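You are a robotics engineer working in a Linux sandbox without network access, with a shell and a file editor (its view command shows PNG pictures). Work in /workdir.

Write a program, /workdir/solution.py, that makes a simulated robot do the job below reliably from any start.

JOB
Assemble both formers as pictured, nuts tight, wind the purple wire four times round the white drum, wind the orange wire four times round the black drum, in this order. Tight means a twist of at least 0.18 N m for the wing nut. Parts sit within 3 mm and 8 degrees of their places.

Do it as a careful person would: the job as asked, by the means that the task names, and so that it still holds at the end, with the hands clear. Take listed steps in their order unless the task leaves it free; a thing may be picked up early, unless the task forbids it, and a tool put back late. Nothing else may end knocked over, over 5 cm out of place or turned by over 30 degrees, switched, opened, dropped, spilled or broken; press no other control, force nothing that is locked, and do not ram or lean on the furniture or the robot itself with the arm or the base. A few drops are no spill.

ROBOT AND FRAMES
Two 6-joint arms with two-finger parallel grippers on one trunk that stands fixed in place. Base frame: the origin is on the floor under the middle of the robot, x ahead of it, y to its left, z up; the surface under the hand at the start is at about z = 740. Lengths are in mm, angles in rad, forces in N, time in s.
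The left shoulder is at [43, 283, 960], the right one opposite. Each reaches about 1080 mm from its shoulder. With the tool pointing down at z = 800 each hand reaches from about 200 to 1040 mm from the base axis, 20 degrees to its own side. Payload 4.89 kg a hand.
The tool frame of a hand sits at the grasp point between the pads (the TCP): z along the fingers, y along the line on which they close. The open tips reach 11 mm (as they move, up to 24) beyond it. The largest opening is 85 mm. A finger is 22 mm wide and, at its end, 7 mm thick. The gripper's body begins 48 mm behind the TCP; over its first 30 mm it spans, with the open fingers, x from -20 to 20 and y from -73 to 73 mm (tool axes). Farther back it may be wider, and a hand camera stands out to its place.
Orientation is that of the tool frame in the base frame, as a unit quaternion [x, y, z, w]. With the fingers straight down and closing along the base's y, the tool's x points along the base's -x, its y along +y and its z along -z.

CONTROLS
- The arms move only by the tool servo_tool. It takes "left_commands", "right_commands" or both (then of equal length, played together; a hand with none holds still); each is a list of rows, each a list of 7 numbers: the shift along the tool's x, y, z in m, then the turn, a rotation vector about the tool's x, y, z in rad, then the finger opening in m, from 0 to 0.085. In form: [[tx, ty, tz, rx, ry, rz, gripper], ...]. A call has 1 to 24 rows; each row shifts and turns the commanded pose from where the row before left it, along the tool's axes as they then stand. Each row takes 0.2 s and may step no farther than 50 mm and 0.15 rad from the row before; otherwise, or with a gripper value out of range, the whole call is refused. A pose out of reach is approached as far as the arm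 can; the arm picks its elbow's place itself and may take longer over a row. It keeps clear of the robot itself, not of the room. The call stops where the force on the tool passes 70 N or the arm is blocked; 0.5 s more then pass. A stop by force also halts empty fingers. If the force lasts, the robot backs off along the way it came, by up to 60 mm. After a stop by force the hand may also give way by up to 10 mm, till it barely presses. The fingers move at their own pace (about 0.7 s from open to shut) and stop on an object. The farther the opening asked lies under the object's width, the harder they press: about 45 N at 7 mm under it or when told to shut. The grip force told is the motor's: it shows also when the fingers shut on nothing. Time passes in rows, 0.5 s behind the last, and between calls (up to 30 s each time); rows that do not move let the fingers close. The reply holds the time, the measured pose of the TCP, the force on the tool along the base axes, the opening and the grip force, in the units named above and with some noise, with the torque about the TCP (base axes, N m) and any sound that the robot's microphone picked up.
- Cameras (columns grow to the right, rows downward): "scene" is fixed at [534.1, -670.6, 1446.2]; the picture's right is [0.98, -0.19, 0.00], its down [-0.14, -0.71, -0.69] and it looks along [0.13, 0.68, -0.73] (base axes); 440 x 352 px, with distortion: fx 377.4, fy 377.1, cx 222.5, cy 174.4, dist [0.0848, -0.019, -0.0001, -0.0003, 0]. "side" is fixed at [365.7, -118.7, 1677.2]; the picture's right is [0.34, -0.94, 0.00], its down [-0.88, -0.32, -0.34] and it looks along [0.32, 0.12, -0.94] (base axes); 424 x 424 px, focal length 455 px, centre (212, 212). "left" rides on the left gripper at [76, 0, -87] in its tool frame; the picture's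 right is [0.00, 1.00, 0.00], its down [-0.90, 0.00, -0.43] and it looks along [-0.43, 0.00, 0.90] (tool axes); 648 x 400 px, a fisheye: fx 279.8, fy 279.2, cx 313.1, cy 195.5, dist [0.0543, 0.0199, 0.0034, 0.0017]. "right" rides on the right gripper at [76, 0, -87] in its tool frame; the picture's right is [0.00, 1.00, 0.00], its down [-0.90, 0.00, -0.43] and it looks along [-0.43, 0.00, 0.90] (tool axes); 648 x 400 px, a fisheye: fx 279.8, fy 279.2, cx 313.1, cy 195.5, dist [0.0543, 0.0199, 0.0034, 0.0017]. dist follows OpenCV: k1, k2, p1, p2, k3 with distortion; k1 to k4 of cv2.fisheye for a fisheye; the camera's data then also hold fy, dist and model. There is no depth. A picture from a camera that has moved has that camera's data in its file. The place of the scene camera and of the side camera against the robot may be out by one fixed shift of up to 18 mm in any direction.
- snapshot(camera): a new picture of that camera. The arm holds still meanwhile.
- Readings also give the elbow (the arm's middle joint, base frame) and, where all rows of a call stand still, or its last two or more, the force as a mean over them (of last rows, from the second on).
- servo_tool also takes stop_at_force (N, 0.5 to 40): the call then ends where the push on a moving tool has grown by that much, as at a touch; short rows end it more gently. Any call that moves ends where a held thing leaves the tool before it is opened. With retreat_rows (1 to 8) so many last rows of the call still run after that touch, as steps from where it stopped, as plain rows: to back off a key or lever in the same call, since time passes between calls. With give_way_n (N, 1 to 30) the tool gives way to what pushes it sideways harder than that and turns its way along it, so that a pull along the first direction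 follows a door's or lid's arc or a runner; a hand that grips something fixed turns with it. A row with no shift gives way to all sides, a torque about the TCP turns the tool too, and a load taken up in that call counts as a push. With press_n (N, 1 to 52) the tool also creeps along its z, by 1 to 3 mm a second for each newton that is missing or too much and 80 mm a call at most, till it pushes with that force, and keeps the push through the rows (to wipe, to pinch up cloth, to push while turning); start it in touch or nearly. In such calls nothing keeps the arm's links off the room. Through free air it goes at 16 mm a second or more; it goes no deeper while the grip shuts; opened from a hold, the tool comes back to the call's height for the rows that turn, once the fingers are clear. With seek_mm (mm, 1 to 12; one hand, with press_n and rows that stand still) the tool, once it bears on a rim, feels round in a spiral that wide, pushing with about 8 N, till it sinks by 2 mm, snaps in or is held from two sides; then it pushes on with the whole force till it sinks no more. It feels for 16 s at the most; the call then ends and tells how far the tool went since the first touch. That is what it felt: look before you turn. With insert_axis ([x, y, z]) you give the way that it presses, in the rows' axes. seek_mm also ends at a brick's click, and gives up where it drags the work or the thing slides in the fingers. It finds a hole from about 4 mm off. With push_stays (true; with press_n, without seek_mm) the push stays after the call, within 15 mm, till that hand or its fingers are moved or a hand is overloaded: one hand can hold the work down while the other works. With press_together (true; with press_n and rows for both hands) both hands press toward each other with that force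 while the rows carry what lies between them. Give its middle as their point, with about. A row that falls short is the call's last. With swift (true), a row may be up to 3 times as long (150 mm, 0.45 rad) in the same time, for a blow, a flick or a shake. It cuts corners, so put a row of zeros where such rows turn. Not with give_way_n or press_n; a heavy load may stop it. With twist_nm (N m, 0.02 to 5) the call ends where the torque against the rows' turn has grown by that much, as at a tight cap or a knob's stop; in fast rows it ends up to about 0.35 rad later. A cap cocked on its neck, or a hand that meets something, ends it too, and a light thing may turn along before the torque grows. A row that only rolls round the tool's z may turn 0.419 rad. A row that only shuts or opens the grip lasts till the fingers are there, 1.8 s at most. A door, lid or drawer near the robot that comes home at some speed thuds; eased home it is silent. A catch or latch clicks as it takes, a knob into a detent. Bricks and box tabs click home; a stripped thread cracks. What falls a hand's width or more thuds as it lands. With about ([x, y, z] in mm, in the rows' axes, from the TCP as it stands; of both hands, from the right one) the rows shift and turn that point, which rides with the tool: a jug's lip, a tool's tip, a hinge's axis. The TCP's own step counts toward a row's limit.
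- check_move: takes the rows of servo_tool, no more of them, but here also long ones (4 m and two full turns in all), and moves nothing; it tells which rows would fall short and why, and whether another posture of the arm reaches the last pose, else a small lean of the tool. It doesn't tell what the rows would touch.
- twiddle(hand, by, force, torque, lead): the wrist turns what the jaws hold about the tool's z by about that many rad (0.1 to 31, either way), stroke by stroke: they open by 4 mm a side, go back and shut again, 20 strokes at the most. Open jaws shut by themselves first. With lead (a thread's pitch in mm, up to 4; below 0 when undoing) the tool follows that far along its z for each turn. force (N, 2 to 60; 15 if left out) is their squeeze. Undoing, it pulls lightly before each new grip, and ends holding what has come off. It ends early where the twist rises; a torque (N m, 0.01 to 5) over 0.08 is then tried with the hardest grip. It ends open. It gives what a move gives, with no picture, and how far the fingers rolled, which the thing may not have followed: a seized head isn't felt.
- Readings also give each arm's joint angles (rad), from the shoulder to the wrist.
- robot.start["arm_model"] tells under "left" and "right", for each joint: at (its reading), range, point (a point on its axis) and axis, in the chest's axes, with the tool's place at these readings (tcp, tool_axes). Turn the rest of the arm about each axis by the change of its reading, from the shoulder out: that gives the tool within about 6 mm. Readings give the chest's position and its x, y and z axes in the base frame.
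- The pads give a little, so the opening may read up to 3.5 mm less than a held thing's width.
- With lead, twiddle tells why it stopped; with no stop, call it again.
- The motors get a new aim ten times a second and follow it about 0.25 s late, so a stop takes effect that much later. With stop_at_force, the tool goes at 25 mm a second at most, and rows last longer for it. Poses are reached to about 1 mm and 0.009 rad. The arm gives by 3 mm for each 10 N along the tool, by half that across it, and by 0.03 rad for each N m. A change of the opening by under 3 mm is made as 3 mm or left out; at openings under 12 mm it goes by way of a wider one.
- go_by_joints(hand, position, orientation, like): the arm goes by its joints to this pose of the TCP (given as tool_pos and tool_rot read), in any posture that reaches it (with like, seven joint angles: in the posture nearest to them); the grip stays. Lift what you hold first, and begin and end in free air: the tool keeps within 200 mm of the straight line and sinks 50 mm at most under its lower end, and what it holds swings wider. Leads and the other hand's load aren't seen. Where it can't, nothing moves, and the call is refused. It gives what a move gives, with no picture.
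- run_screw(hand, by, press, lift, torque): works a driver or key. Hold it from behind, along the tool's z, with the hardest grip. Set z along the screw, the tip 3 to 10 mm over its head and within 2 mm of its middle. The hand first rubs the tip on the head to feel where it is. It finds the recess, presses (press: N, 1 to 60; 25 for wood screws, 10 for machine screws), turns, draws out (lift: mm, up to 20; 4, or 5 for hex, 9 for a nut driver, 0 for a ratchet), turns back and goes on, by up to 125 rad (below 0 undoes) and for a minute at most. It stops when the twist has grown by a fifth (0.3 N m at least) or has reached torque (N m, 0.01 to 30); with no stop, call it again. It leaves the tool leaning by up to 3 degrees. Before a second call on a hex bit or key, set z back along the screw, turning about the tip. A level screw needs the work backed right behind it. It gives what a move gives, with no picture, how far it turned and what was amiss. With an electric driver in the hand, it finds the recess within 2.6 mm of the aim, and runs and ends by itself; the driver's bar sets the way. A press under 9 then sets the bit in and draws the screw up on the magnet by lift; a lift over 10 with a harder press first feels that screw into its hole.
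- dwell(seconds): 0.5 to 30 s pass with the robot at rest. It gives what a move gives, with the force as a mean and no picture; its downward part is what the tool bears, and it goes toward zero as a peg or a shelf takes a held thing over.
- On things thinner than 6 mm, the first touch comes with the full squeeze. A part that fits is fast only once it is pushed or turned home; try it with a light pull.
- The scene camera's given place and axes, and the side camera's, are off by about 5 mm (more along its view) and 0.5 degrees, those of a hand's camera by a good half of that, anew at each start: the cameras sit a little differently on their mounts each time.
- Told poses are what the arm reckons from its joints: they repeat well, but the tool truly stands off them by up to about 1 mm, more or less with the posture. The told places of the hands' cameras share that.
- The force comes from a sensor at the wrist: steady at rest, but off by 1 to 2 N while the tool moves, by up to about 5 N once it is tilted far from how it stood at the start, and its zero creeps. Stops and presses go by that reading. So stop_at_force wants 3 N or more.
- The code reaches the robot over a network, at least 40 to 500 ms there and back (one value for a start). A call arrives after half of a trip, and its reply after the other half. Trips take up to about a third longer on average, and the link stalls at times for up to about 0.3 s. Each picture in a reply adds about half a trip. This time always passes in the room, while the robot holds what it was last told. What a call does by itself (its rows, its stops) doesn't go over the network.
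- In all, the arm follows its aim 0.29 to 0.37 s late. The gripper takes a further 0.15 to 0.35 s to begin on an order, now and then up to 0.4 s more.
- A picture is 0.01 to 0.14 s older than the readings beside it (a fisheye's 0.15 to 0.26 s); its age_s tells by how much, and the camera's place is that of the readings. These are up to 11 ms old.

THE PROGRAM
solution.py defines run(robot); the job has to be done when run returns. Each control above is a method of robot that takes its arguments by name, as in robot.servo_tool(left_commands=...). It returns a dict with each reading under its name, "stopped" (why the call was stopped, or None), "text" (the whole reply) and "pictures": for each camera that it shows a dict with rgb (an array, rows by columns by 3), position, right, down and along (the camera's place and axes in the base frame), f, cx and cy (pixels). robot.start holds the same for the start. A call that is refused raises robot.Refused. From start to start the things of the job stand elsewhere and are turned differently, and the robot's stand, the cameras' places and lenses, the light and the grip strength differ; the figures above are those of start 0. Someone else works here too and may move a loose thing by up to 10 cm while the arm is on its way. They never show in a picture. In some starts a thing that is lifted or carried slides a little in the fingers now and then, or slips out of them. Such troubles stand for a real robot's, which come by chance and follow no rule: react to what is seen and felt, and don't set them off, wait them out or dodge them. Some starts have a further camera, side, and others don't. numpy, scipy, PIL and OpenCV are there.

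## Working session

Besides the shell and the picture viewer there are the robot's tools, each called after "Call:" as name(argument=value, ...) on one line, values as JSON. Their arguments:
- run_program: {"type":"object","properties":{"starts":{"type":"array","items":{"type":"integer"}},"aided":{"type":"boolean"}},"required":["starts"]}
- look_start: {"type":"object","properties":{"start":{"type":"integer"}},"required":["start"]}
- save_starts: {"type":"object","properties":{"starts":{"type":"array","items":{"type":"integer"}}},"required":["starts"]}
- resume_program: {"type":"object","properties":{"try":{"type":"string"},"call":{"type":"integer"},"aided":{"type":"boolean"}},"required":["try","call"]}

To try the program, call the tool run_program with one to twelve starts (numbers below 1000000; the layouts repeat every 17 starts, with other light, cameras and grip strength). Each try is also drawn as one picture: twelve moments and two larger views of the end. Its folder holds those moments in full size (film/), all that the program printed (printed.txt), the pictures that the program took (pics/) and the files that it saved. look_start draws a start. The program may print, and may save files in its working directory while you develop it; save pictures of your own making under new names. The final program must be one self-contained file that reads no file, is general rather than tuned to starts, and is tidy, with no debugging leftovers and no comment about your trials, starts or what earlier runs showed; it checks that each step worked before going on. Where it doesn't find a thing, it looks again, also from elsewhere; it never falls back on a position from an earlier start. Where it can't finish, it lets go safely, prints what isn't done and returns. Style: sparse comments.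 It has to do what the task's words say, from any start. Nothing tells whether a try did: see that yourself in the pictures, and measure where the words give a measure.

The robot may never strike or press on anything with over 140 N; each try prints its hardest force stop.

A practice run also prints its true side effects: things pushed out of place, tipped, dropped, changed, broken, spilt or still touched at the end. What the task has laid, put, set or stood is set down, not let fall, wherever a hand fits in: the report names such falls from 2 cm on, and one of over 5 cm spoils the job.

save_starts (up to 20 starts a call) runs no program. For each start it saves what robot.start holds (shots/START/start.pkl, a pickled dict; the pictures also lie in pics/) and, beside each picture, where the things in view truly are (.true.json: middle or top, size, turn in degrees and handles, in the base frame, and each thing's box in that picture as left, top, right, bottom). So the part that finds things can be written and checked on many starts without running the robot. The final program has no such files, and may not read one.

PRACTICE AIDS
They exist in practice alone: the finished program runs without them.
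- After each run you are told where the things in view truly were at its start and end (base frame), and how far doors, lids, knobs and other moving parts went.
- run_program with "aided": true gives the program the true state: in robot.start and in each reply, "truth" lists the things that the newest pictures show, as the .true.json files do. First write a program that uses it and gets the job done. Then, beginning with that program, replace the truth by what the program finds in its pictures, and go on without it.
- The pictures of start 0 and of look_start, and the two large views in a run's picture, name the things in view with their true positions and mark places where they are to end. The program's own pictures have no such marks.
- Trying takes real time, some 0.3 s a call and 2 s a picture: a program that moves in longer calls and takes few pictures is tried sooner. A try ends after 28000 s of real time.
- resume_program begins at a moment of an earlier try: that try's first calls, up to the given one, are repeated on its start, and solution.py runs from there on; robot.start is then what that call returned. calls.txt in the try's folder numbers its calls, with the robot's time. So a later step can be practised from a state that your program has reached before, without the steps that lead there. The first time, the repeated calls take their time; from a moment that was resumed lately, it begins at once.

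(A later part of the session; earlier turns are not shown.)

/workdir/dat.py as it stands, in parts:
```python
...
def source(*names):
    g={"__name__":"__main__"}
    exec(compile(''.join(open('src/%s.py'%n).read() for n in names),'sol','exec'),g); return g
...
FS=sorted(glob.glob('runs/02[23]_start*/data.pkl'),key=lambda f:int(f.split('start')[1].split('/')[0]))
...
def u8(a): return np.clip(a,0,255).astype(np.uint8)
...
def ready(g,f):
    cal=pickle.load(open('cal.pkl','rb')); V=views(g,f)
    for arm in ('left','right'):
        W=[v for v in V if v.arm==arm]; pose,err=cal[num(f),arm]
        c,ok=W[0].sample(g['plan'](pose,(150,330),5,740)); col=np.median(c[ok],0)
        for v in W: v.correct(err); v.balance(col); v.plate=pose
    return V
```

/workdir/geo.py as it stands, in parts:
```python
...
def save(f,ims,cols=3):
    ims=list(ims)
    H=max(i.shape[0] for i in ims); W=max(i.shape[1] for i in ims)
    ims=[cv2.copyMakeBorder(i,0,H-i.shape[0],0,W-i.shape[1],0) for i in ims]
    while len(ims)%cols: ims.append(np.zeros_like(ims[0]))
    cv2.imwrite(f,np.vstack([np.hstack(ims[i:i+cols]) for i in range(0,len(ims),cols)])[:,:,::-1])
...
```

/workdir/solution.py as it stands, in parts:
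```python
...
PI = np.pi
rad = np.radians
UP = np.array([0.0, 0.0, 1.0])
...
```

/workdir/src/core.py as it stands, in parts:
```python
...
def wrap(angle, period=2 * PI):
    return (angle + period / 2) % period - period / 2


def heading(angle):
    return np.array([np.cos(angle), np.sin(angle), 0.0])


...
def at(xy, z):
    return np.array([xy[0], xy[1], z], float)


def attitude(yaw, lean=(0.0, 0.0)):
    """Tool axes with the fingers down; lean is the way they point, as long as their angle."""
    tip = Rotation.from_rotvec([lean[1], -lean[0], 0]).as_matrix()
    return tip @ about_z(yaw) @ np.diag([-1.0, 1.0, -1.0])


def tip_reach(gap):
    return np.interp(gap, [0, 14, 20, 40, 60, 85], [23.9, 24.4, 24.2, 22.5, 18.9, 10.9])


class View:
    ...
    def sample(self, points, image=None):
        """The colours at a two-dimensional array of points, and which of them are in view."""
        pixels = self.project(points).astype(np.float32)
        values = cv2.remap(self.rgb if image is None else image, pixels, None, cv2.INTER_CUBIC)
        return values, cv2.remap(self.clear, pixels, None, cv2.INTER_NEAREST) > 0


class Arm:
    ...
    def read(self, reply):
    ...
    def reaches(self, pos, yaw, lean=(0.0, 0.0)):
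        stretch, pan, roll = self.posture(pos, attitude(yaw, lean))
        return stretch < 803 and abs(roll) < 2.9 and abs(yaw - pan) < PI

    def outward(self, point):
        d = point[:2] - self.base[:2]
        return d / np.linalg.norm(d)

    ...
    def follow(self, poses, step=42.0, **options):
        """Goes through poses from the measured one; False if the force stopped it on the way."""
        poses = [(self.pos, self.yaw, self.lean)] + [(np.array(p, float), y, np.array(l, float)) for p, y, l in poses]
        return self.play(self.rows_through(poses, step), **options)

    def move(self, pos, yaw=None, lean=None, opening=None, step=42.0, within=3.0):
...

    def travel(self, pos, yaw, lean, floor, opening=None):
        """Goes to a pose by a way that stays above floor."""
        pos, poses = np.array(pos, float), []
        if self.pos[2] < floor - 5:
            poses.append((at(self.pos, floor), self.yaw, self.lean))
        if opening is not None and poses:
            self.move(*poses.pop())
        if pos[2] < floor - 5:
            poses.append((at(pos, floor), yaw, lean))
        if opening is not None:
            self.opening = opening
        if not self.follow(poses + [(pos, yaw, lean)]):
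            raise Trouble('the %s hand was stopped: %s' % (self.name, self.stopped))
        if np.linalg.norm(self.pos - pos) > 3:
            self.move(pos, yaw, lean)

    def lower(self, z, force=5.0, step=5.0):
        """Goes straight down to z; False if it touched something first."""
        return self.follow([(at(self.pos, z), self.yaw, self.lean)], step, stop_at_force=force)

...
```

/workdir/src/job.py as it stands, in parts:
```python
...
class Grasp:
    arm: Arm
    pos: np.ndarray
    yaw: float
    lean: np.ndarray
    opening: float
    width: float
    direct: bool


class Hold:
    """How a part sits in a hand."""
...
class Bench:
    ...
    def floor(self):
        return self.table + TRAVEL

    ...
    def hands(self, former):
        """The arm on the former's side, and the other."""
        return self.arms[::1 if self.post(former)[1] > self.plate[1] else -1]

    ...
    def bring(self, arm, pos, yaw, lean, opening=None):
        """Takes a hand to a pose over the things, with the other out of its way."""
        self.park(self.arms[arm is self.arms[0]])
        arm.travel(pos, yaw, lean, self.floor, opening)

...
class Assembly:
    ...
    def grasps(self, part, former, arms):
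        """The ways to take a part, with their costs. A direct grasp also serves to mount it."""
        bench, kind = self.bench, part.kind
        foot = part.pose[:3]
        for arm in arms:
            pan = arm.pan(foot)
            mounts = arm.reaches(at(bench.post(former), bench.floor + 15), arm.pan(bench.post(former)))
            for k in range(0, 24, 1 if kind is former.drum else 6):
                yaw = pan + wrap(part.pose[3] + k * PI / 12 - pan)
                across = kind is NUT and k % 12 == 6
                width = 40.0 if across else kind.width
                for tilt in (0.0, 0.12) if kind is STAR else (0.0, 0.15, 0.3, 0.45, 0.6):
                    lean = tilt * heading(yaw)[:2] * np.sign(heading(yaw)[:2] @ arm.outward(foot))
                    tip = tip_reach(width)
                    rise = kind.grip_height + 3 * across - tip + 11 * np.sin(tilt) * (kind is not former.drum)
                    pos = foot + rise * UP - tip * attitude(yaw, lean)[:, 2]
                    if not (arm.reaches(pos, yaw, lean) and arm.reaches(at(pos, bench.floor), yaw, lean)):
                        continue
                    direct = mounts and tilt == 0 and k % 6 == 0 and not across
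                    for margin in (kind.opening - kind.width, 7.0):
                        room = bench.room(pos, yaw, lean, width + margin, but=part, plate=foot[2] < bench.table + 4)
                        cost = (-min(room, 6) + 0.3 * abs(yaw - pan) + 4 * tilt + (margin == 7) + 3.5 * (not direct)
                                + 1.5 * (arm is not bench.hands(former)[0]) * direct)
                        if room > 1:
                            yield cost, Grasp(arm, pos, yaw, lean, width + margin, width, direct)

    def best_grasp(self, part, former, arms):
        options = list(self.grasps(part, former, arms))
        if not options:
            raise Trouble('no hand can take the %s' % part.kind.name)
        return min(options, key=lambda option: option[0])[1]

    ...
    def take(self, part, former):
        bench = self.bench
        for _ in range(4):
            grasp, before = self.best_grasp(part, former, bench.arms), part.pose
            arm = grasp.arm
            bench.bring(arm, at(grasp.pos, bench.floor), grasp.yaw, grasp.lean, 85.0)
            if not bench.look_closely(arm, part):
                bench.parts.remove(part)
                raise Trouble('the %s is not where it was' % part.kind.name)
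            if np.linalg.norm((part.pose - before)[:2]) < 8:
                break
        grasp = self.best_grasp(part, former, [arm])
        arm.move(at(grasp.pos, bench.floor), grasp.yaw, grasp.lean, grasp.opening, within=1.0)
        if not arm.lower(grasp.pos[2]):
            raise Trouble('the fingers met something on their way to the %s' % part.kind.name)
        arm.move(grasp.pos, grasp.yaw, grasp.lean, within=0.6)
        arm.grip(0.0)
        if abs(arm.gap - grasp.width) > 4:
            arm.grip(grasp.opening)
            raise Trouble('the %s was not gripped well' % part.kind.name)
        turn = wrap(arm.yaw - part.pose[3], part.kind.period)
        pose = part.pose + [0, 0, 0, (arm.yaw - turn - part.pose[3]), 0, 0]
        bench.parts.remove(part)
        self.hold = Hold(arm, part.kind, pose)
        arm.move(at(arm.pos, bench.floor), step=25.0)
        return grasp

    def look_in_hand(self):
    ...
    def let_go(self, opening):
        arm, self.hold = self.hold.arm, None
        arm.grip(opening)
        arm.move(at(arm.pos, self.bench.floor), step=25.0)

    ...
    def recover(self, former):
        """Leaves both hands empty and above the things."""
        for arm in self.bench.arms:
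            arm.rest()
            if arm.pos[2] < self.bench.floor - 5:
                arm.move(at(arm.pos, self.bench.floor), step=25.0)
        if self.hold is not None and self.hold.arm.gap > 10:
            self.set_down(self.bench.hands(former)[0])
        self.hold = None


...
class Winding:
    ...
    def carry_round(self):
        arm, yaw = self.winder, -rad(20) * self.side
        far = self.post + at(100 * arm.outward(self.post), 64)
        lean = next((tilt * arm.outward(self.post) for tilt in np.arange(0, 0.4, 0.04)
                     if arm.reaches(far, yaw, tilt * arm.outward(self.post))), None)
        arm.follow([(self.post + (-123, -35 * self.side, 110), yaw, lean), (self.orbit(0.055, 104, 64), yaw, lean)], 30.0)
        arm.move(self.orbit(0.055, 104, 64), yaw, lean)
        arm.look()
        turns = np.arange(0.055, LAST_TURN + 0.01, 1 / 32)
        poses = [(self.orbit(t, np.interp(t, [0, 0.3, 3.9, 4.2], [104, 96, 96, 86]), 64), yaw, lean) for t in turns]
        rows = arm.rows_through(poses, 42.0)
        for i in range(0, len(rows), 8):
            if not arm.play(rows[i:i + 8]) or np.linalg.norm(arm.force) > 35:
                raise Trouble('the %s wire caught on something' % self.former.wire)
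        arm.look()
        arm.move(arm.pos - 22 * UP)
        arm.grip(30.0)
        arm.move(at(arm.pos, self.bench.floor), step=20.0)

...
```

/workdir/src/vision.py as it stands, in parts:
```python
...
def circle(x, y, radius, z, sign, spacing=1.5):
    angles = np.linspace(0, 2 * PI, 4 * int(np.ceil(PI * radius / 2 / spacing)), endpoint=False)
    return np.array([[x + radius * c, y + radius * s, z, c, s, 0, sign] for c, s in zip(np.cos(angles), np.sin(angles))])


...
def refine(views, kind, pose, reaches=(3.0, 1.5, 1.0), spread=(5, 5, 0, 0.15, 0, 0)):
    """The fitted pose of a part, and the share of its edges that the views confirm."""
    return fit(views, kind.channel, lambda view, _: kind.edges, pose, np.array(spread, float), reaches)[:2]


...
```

```bash
cd /workdir && cat > t11.py <<'EOF'
from dat import *
g=source('core','vision','job'); globals().update({k:v for k,v in g.items() if not k.startswith('__')})
best=[]
for f in FS:
    V=ready(g,f)
    for v in V:
        for t in v.truth:
            if t['name']=='wing nut':
                c=np.array(t['centre']); d=v.place-c; n=heading(rad(t['yaw'])+PI/2); r=np.linalg.norm(d)
                if v.sample(c[None,None])[1].all(): best.append((abs(d@n)/r/r,v,t))
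best.sort(key=lambda x:-x[0]); ims=[]
for s,v,t in best[:12]:
    p,q=refine([v],NUT,np.array([*t['centre'][:2],740,rad(t['yaw']),0,0]))
    a=np.arange(-25,25,0.125); z=np.arange(28,-6,-0.125); w=heading(p[3])
    G=p[:3]+a[None,:,None]*w+z[:,None,None]*UP; im=u8(v.sample(G)[0]*1.3)
    for x in range(-25,25,5):
        for zz in range(-5,26,5): cv2.circle(im,((x+25)*8,(28-zz)*8),1,(255,0,0),-1)
    ims.append(im)
save('v/a.png',ims,4)
EOF
python t11.py
```

```text
(no output)
```

View /workdir/v/a.png

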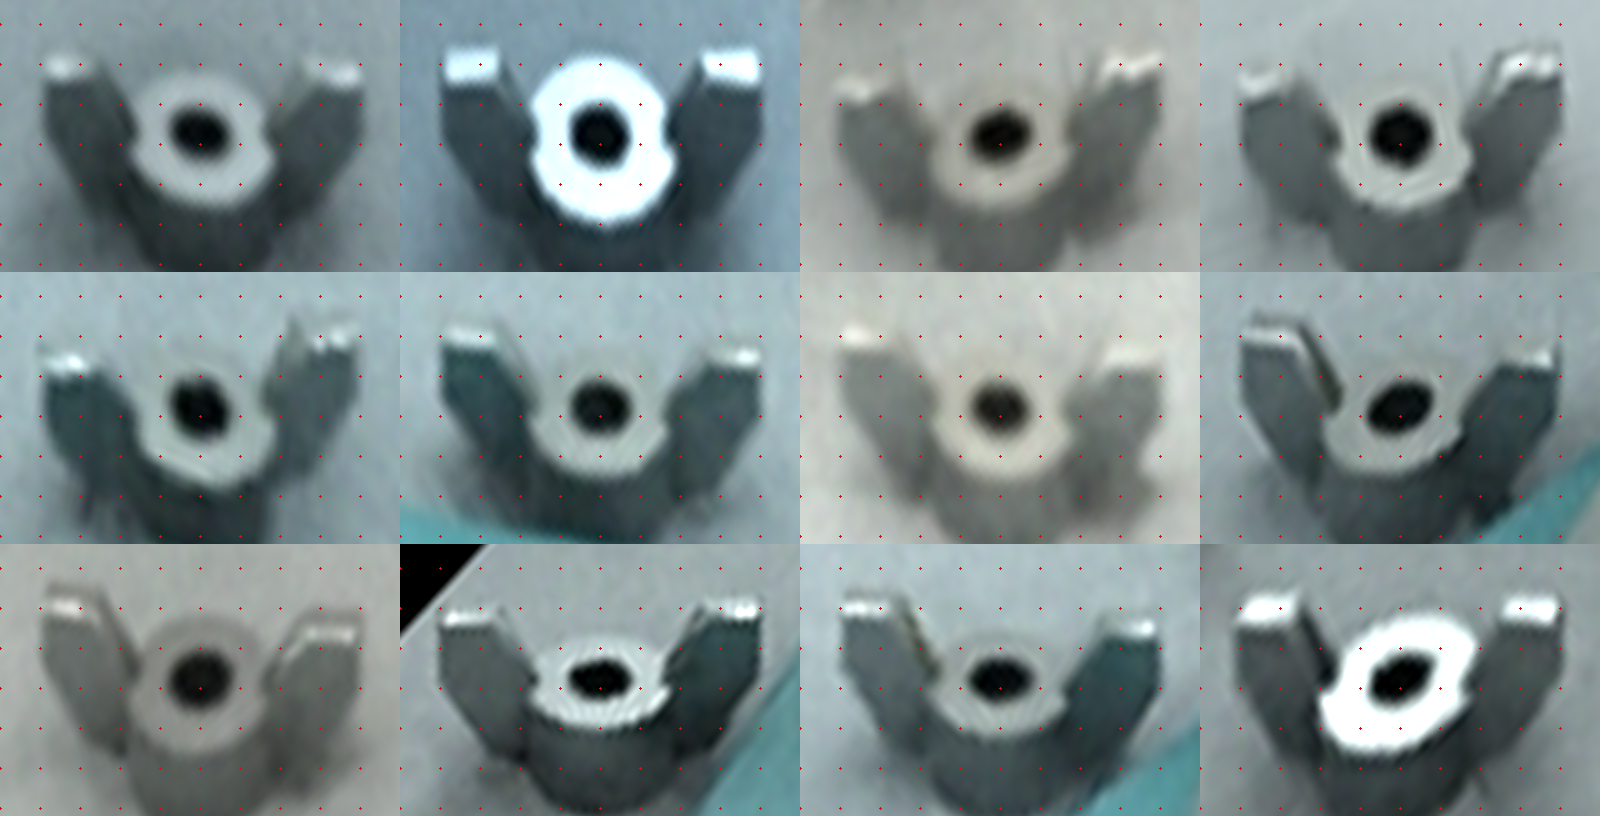

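```bash
cd /workdir && python - <<'EOF'
s=open('src/core.py').read()
s=s.replace("stretch < 803","stretch < 807")
s=s.replace("    def outward(self","""    def above(self, pos, z, yaw, lean):
        \"\"\"A point in reach at height z over pos, drawn towards the shoulder if need be; else None.\"\"\"
        points = (at(pos[:2] - back * self.outward(pos), z) for back in (0, 10, 20, 30))
        return next((point for point in points if self.reaches(point, yaw, lean)), None)

    def outward(self""")
open('src/core.py','w').write(s)
s=open('src/job.py').read()
a=s.index("                for tilt in (0.0, 0.12) if"); b=s.index("    def best_grasp")
s=s[:a]+'''                for tilt in np.array([0, 1, 2, 3, 4]) * (0.15 if kind is former.drum else 0.055):
                    lean = tilt * heading(yaw)[:2] * np.sign(heading(yaw)[:2] @ arm.outward(foot))
                    tip = tip_reach(width)
                    rise = 11.5 if across else max(kind.grip_height - tip, 1.0 + 11 * np.sin(tilt))
                    pos = foot + rise * UP - tip * attitude(yaw, lean)[:, 2]
                    hover = arm.above(pos, bench.floor, yaw, lean)
                    if hover is None or not arm.reaches(pos + 25 * UP, yaw, lean):
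                        continue
                    direct = mounts and tilt == 0 and k % 6 == 0 and not across
                    way = (pos, (pos + 25 * UP + hover) / 2)
                    for margin in (kind.opening - kind.width, 7.0):
                        room = min(bench.room(p, yaw, lean, width + margin, but=part, plate=foot[2] < bench.table + 4) for p in way)
                        cost = (-min(room, 5) + 0.3 * abs(yaw - pan) + 10 * tilt + 0.7 * (margin == 7) + 3 * (not direct)
                                + 1.5 * (arm is not bench.hands(former)[0]) * direct)
                        if room > 1:
                            yield cost, Grasp(arm, hover, pos, yaw, lean, width + margin, width, direct)

'''+s[b:]
s=s.replace("""    arm: Arm
    pos: np.ndarray""","""    arm: Arm
    hover: np.ndarray
    pos: np.ndarray""")
s=s.replace("bench.bring(arm, at(grasp.pos, bench.floor), grasp.yaw, grasp.lean, 85.0)","bench.bring(arm, grasp.hover, grasp.yaw, grasp.lean, 85.0)")
s=s.replace("""        arm.move(at(grasp.pos, bench.floor), grasp.yaw, grasp.lean, grasp.opening, within=1.0)
        if not arm.lower(grasp.pos[2]):
""","""        arm.move(grasp.hover, grasp.yaw, grasp.lean, grasp.opening, within=1.0)
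        way = [(pos, grasp.yaw, grasp.lean) for pos in (grasp.pos + 25 * UP, grasp.pos)]
        if not arm.follow(way, 6.0, stop_at_force=5):
""")
s=s.replace("""        arm.move(at(arm.pos, bench.floor), step=25.0)
        return grasp
""","""        arm.follow([way[0], (grasp.hover, grasp.yaw, grasp.lean)], 25.0)
        return grasp
""")
s=s.replace("""        turn = wrap(arm.yaw - part.pose[3], part.kind.period)
        pose = part.pose + [0, 0, 0, (arm.yaw - turn - part.pose[3]), 0, 0]
        bench.parts.remove(part)
        self.hold = Hold(arm, part.kind, pose)
""","""        bench.parts.remove(part)
        self.hold = Hold(arm, part.kind, part.pose)
""")
s=s.replace("""            if arm.pos[2] < self.bench.floor - 5:
                arm.move(at(arm.pos, self.bench.floor), step=25.0)
""","""            arm.rise(self.bench.floor)
""")
s=s.replace("arm.move(at(arm.pos, self.bench.floor), step=25.0)","arm.rise(self.bench.floor)").replace("arm.move(at(arm.pos, self.bench.floor), step=20.0)","arm.rise(self.bench.floor)")
open('src/job.py','w').write(s)
s=open('src/core.py').read()
a=s.index("    def travel(self"); b=s.index("    def lower(self")
s=s[:a]+'''    def rise(self, floor):
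        if self.pos[2] < floor - 5:
            top = self.above(self.pos, floor, self.yaw, self.lean)
            top = at(self.pos[:2] - 40 * self.outward(self.pos), floor) if top is None else top
            knee = at(self.pos, min(self.pos[2] + 25, floor - 2))
            self.follow([(pos, self.yaw, self.lean) for pos in (knee, top)], 25.0)

    def travel(self, pos, yaw, lean, floor, opening=None):
        """Goes to a pose by a way that stays above floor."""
        self.rise(floor)
        if pos[2] < floor - 5:
            self.move(self.above(pos, floor, yaw, lean), yaw, lean, opening, within=8.0)
        self.move(pos, yaw, lean, opening)

'''+s[b:]
a=s.index("    def above(self"); b=s.index("    def outward(self")
open('src/core.py','w').write(s)
s=open('src/job.py').read()
s=s.replace("        arm.follow([way[0], (grasp.hover, grasp.yaw, grasp.lean)], 25.0)\n","        arm.rise(bench.floor)\n")
open('src/job.py','w').write(s)
EOF
python t10.py
```

```text
 0 (703,-74) | wR | bR | sL | sR | nL | nR~0x(6)@0,0 >R
 1 (703,-76) | wL | bR | sL | sR NONE [779.  10.] | nR
 2 (802,25) | wL | bL~0@0,0 >R | sL | sR~3@-14,-8 >R | nL~0x(6)@0,0 >L | nR
 3 (703,-25) | wR | bL | sL | sR | nL | nR
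 4 (802,-74) | wR | bL~9@0,0 >R | sL | sR | nR~0x(5)@0,0 >L | nR
 5 (702,-75) | wR | bR | sL | sR | nL~0x(6)@0,0 >L | nR
 6 (803,-25) | wR~17@0,0 >L | bL~0@0,0 >R | sL~6@0,0 >L | sR | nR~0x@0,0 >L | nR
 7 (752,-124) | wR | bR | sR | sR | nL NONE [ 677. -211.]
 8 (802,25) | wL | bR | sL | sR~9@0,0 >R | nL NONE [951. -55.]
 9 (803,-74) | wL | bR~17@0,0 >R | sL~3@0,0 >L | sR | nL | nR
10 (703,-75) | wR | bL | sR | sR(5) | nL | nL~0x(6)@0,0 >R
11 (703,-24) | wL | bR | sL | sR | nL(5) | nL~0x(6)@0,0 >R
12 (804,-75) | wR~17@0,0 >L | bL~0@0,0 >R | sL | sR | nL | nR
13 (702,73) | wL | bL | sL | sR NONE [625. 173.] | nR
14 (802,-125) | wR | bL~9@0,0 >R | sL~6@-20,16 >L | sR | nL | nR
15 (751,-75) | wR~9@0,0 >L | bL~9@0,0 >R | sL | sR | nR~0x@0,0 >L | nR
```

```bash
cd /workdir && wc -l src/*.py && cat src/core.py
```

```text
  252 src/core.py
  607 src/job.py
    0 src/tmp.py
  299 src/vision.py
 1158 total
"""Assembles two coil formers and winds a wire four times round each drum."""
from dataclasses import dataclass
from functools import partial

import cv2
import numpy as np
from scipy import ndimage
from scipy.optimize import least_squares
from scipy.sparse.csgraph import dijkstra
from scipy.spatial import cKDTree
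from scipy.spatial.transform import Rotation

PI = np.pi
rad = np.radians
UP = np.array([0.0, 0.0, 1.0])

# Heights above the table, in mm.
PLATE_TOP, FLANGE_TOP, STUD_TOP = 8.0, 14.0, 82.0
TRAVEL = 150.0


class Trouble(Exception):
    """A step that did not work."""


def wrap(angle, period=2 * PI):
    return (angle + period / 2) % period - period / 2


def heading(angle):
    return np.array([np.cos(angle), np.sin(angle), 0.0])


def about_z(angle):
    return Rotation.from_rotvec([0, 0, angle]).as_matrix()


def at(xy, z):
    return np.array([xy[0], xy[1], z], float)


def attitude(yaw, lean=(0.0, 0.0)):
    """Tool axes with the fingers down; lean is the way they point, as long as their angle."""
    tip = Rotation.from_rotvec([lean[1], -lean[0], 0]).as_matrix()
    return tip @ about_z(yaw) @ np.diag([-1.0, 1.0, -1.0])


def tip_reach(gap):
    return np.interp(gap, [0, 14, 20, 40, 60, 85], [23.9, 24.4, 24.2, 22.5, 18.9, 10.9])


class View:
    """A picture of a hand camera, with the camera's place corrected by the arm's calibration."""

    def __init__(self, picture, arm):
        self.rgb = picture['rgb'].astype(np.float32)
        self.focal = np.array([picture['f'], picture.get('fy', picture['f'])])
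        self.centre = np.array([picture['cx'], picture['cy']])
        self.k = picture['dist']
        self.told_place = np.array(picture['position'], float)
        u, _, v = np.linalg.svd(np.array([picture[a] for a in ('right', 'down', 'along')], float).T)
        self.told_axes = u @ v
        self.tcp, self.tool, self.gap = arm.pos.copy(), arm.rot.copy(), arm.gap
        self.correct(arm.camera_error)
        self.clear = self._clear_of_hand()
        self.balance(arm.table_colour)

    def correct(self, error):
        self.place = self.told_place + self.told_axes @ error[:3]
        self.axes = self.told_axes @ Rotation.from_rotvec(error[3:]).as_matrix()

    def balance(self, table_colour):
        self.tone = self.rgb * (100 / table_colour).astype(np.float32)

    def _distort(self, t):
        return t * (1 + t**2 * (self.k[0] + t**2 * (self.k[1] + t**2 * (self.k[2] + t**2 * self.k[3]))))

    def project(self, points):
        q = (points - self.place) @ self.axes
        r = np.hypot(q[..., 0], q[..., 1]) + 1e-9
        scale = self._distort(np.arctan2(r, q[..., 2])) / r
        return self.centre + self.focal * q[..., :2] * scale[..., None]

    def rays(self, pixels):
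        """Unit rays in the camera's own axes."""
        q = (pixels - self.centre) / self.focal
        r = np.hypot(q[..., 0], q[..., 1]) + 1e-9
        angles = np.linspace(0, 1.6, 400)
        t = np.interp(r, self._distort(angles), angles)
        return np.dstack([q[..., 0] * np.sin(t) / r, q[..., 1] * np.sin(t) / r, np.cos(t)])[0]

    def meet(self, rays, z):
        d = rays @ self.axes.T
        return self.place + d * ((z - self.place[2]) / d[:, 2])[:, None]

    def _clear_of_hand(self):
        rows, cols = np.indices(self.rgb.shape[:2])
        r = np.hypot((cols - self.centre[0]) / self.focal[0], (rows - self.centre[1]) / self.focal[1])
        clear = (r < 1.1).astype(np.uint8)
        g, tip = self.gap / 2, tip_reach(self.gap)
        pad = [(g, tip), (g + 8, tip), (g + 15, tip - 18), (g + 15, tip - 39), (g, tip - 39)]
        inner = [(g + 4, tip - 39), (g + 16, tip - 39), (26, -75), (8, -75)]
        outer = [(g + 10, tip - 38), (g + 30, tip - 42), (68, -72), (30, -72)]
        palm = [(0, -55), (30, -55), (30, -75), (0, -75)]
        for side in (-1, 1):
            for outline, half in ((pad, 12), (inner, 20), (outer, 15), (palm, 21)):
                corners = np.array([(x, side * y, z) for y, z in outline for x in (-half, half)], float)
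                pixels = self.project(self.tcp + corners @ self.tool.T)
                cv2.fillConvexPoly(clear, cv2.convexHull(pixels.round().astype(np.int32)), 0)
        return cv2.erode(clear, np.ones((5, 5), np.uint8), borderValue=0)

    def sample(self, points, image=None):
        """The colours at a two-dimensional array of points, and which of them are in view."""
        pixels = self.project(points).astype(np.float32)
        values = cv2.remap(self.rgb if image is None else image, pixels, None, cv2.INTER_CUBIC)
        return values, cv2.remap(self.clear, pixels, None, cv2.INTER_NEAREST) > 0


class Arm:
    CAMERA = np.array([76.0, 0.0, -87.0])

    def __init__(self, robot, name):
        self.robot, self.name = robot, name
        self.side = 1.0 if name == 'left' else -1.0
        self.base = np.array([60.0, 420.0 * self.side, 960.0])
        self.camera_error, self.table_colour = np.zeros(6), np.full(3, 125.0)
        self.read(robot.start)
        self.opening = min(self.gap, 85.0)

    def read(self, reply):
        self.reply = reply
        self.pos = np.array(reply[self.name + '_tool_pos'], float)
        self.rot = Rotation.from_quat(reply[self.name + '_tool_rot']).as_matrix()
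        self.gap = reply[self.name + '_finger_gap']
        self.force = np.array(reply[self.name + '_force'], float)
        self.twist = reply[self.name + '_ft_torque'][2]
        self.stopped = reply.get('stopped') or ''
        self.yaw, self.lean = self.split(self.pos, self.rot)

    def split(self, pos, rot):
        """The yaw, within half a turn of the arm's plane, and the lean of a tool pose."""
        z = rot[:, 2]
        lean = z[:2] * np.arccos(min(1.0, -z[2])) / max(np.hypot(z[0], z[1]), 1e-9)
        upright = attitude(0.0, lean).T @ rot
        pan = self.posture(pos, rot)[1]
        return pan + wrap(-np.arctan2(upright[1, 0], upright[0, 0]) - pan), lean

    def posture(self, pos, rot):
        """How far the arm is stretched, the direction of its plane, and the angle of its last joint."""
        wrist = pos - 242 * rot[:, 2] - self.base
        pan = np.arctan2(wrist[1], wrist[0]) + self.side * np.arcsin(min(1.0, 134 / np.hypot(*wrist[:2])))
        link = np.cross(rot[:, 2], heading(pan + PI / 2))
        link /= np.linalg.norm(link)
        joint = wrist - 100 * link
        return np.hypot(joint @ heading(pan), joint[2]), pan, np.arctan2(-link @ rot[:, 1], -link @ rot[:, 0])

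    def reaches(self, pos, yaw, lean=(0.0, 0.0)):
        stretch, pan, roll = self.posture(pos, attitude(yaw, lean))
        return stretch < 807 and abs(roll) < 2.9 and abs(yaw - pan) < PI

    def above(self, pos, z, yaw, lean):
        """A point in reach at height z over pos, drawn towards the shoulder if need be; else None."""
        points = (at(pos[:2] - back * self.outward(pos), z) for back in (0, 10, 20, 30))
        return next((point for point in points if self.reaches(point, yaw, lean)), None)

    def outward(self, point):
        d = point[:2] - self.base[:2]
        return d / np.linalg.norm(d)

    def pan(self, point):
        return self.posture(at(point, 900), attitude(0.0))[1]

    def play(self, rows, **options):
        for i in range(0, len(rows), 24):
            self.read(self.robot.servo_tool(**{self.name + '_commands': rows[i:i + 24]}, **options))
            if 'left the tool' in self.stopped:
                raise Trouble('what the %s hand held slipped out' % self.name)
            if 'out of reach' in self.reply['text']:
                raise Trouble('the %s hand could not reach its aim' % self.name)
            if self.stopped:
                return False
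        return True

    def rows_through(self, poses, step):
        """Rows through poses (position, yaw, lean), the first being where the tool is."""
        rows = []
        for (p0, yaw0, lean0), (p1, yaw1, lean1) in zip(poses, poses[1:]):
            turn = np.hypot(yaw1 - yaw0, np.linalg.norm(lean1 - lean0))
            n = int(max(1, np.ceil(np.linalg.norm(p1 - p0) / step), np.ceil(turn / 0.135)))
            axes = [attitude(yaw0 + (yaw1 - yaw0) * f, lean0 + (lean1 - lean0) * f) for f in np.linspace(0, 1, n + 1)]
            for a, b in zip(axes, axes[1:]):
                shift = a.T @ (p1 - p0) / n / 1000
                rows.append([*shift, *Rotation.from_matrix(a.T @ b).as_rotvec(), self.opening / 1000])
        return rows

    def follow(self, poses, step=42.0, **options):
        """Goes through poses from the measured one; False if the force stopped it on the way."""
        poses = [(self.pos, self.yaw, self.lean)] + [(np.array(p, float), y, np.array(l, float)) for p, y, l in poses]
        return self.play(self.rows_through(poses, step), **options)

    def move(self, pos, yaw=None, lean=None, opening=None, step=42.0, within=3.0):
        goal = (pos, self.yaw if yaw is None else yaw, self.lean if lean is None else lean)
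        if opening is not None:
            self.opening = opening
        for _ in range(4):
            if not self.follow([goal], step):
                raise Trouble('the %s hand was stopped: %s' % (self.name, self.stopped))
            askew = np.hypot(self.yaw - goal[1], np.linalg.norm(self.lean - goal[2]))
            if np.linalg.norm(self.pos - pos) < within and askew < 0.012 * within:
                break

    def rise(self, floor):
        if self.pos[2] < floor - 5:
            top = self.above(self.pos, floor, self.yaw, self.lean)
            top = at(self.pos[:2] - 40 * self.outward(self.pos), floor) if top is None else top
            knee = at(self.pos, min(self.pos[2] + 25, floor - 2))
            self.follow([(pos, self.yaw, self.lean) for pos in (knee, top)], 25.0)

    def travel(self, pos, yaw, lean, floor, opening=None):
        """Goes to a pose by a way that stays above floor."""
        self.rise(floor)
        if pos[2] < floor - 5:
            self.move(self.above(pos, floor, yaw, lean), yaw, lean, opening, within=8.0)
        self.move(pos, yaw, lean, opening)

    def lower(self, z, force=5.0, step=5.0):
        """Goes straight down to z; False if it touched something first."""
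        return self.follow([(at(self.pos, z), self.yaw, self.lean)], step, stop_at_force=force)

    def still(self, rows=2):
        return [[0, 0, 0, 0, 0, 0, self.opening / 1000]] * rows

    def grip(self, opening):
        self.opening = opening
        self.play(self.still(1))

    def rest(self):
        self.read(self.robot.dwell(seconds=0.5))

    def look(self):
        self.rest()
        return View(self.robot.snapshot(camera=self.name)['pictures'][self.name], self)

    def viewpoint(self, target, distance, yaw=0.0, lean=None):
        """A pose in reach that shows target from that distance, clear of the fingers in the picture."""
        offset = self.CAMERA + distance * np.array([-np.sin(0.2), 0, np.cos(0.2)])
        for extra in rad(np.arange(0, 50, 7)):
            tilt = extra * self.outward(target) + (0 if lean is None else np.asarray(lean))
            pos = target - attitude(yaw, tilt) @ offset
            if self.reaches(pos, yaw, tilt):
                return pos, yaw, tilt
        return None
```

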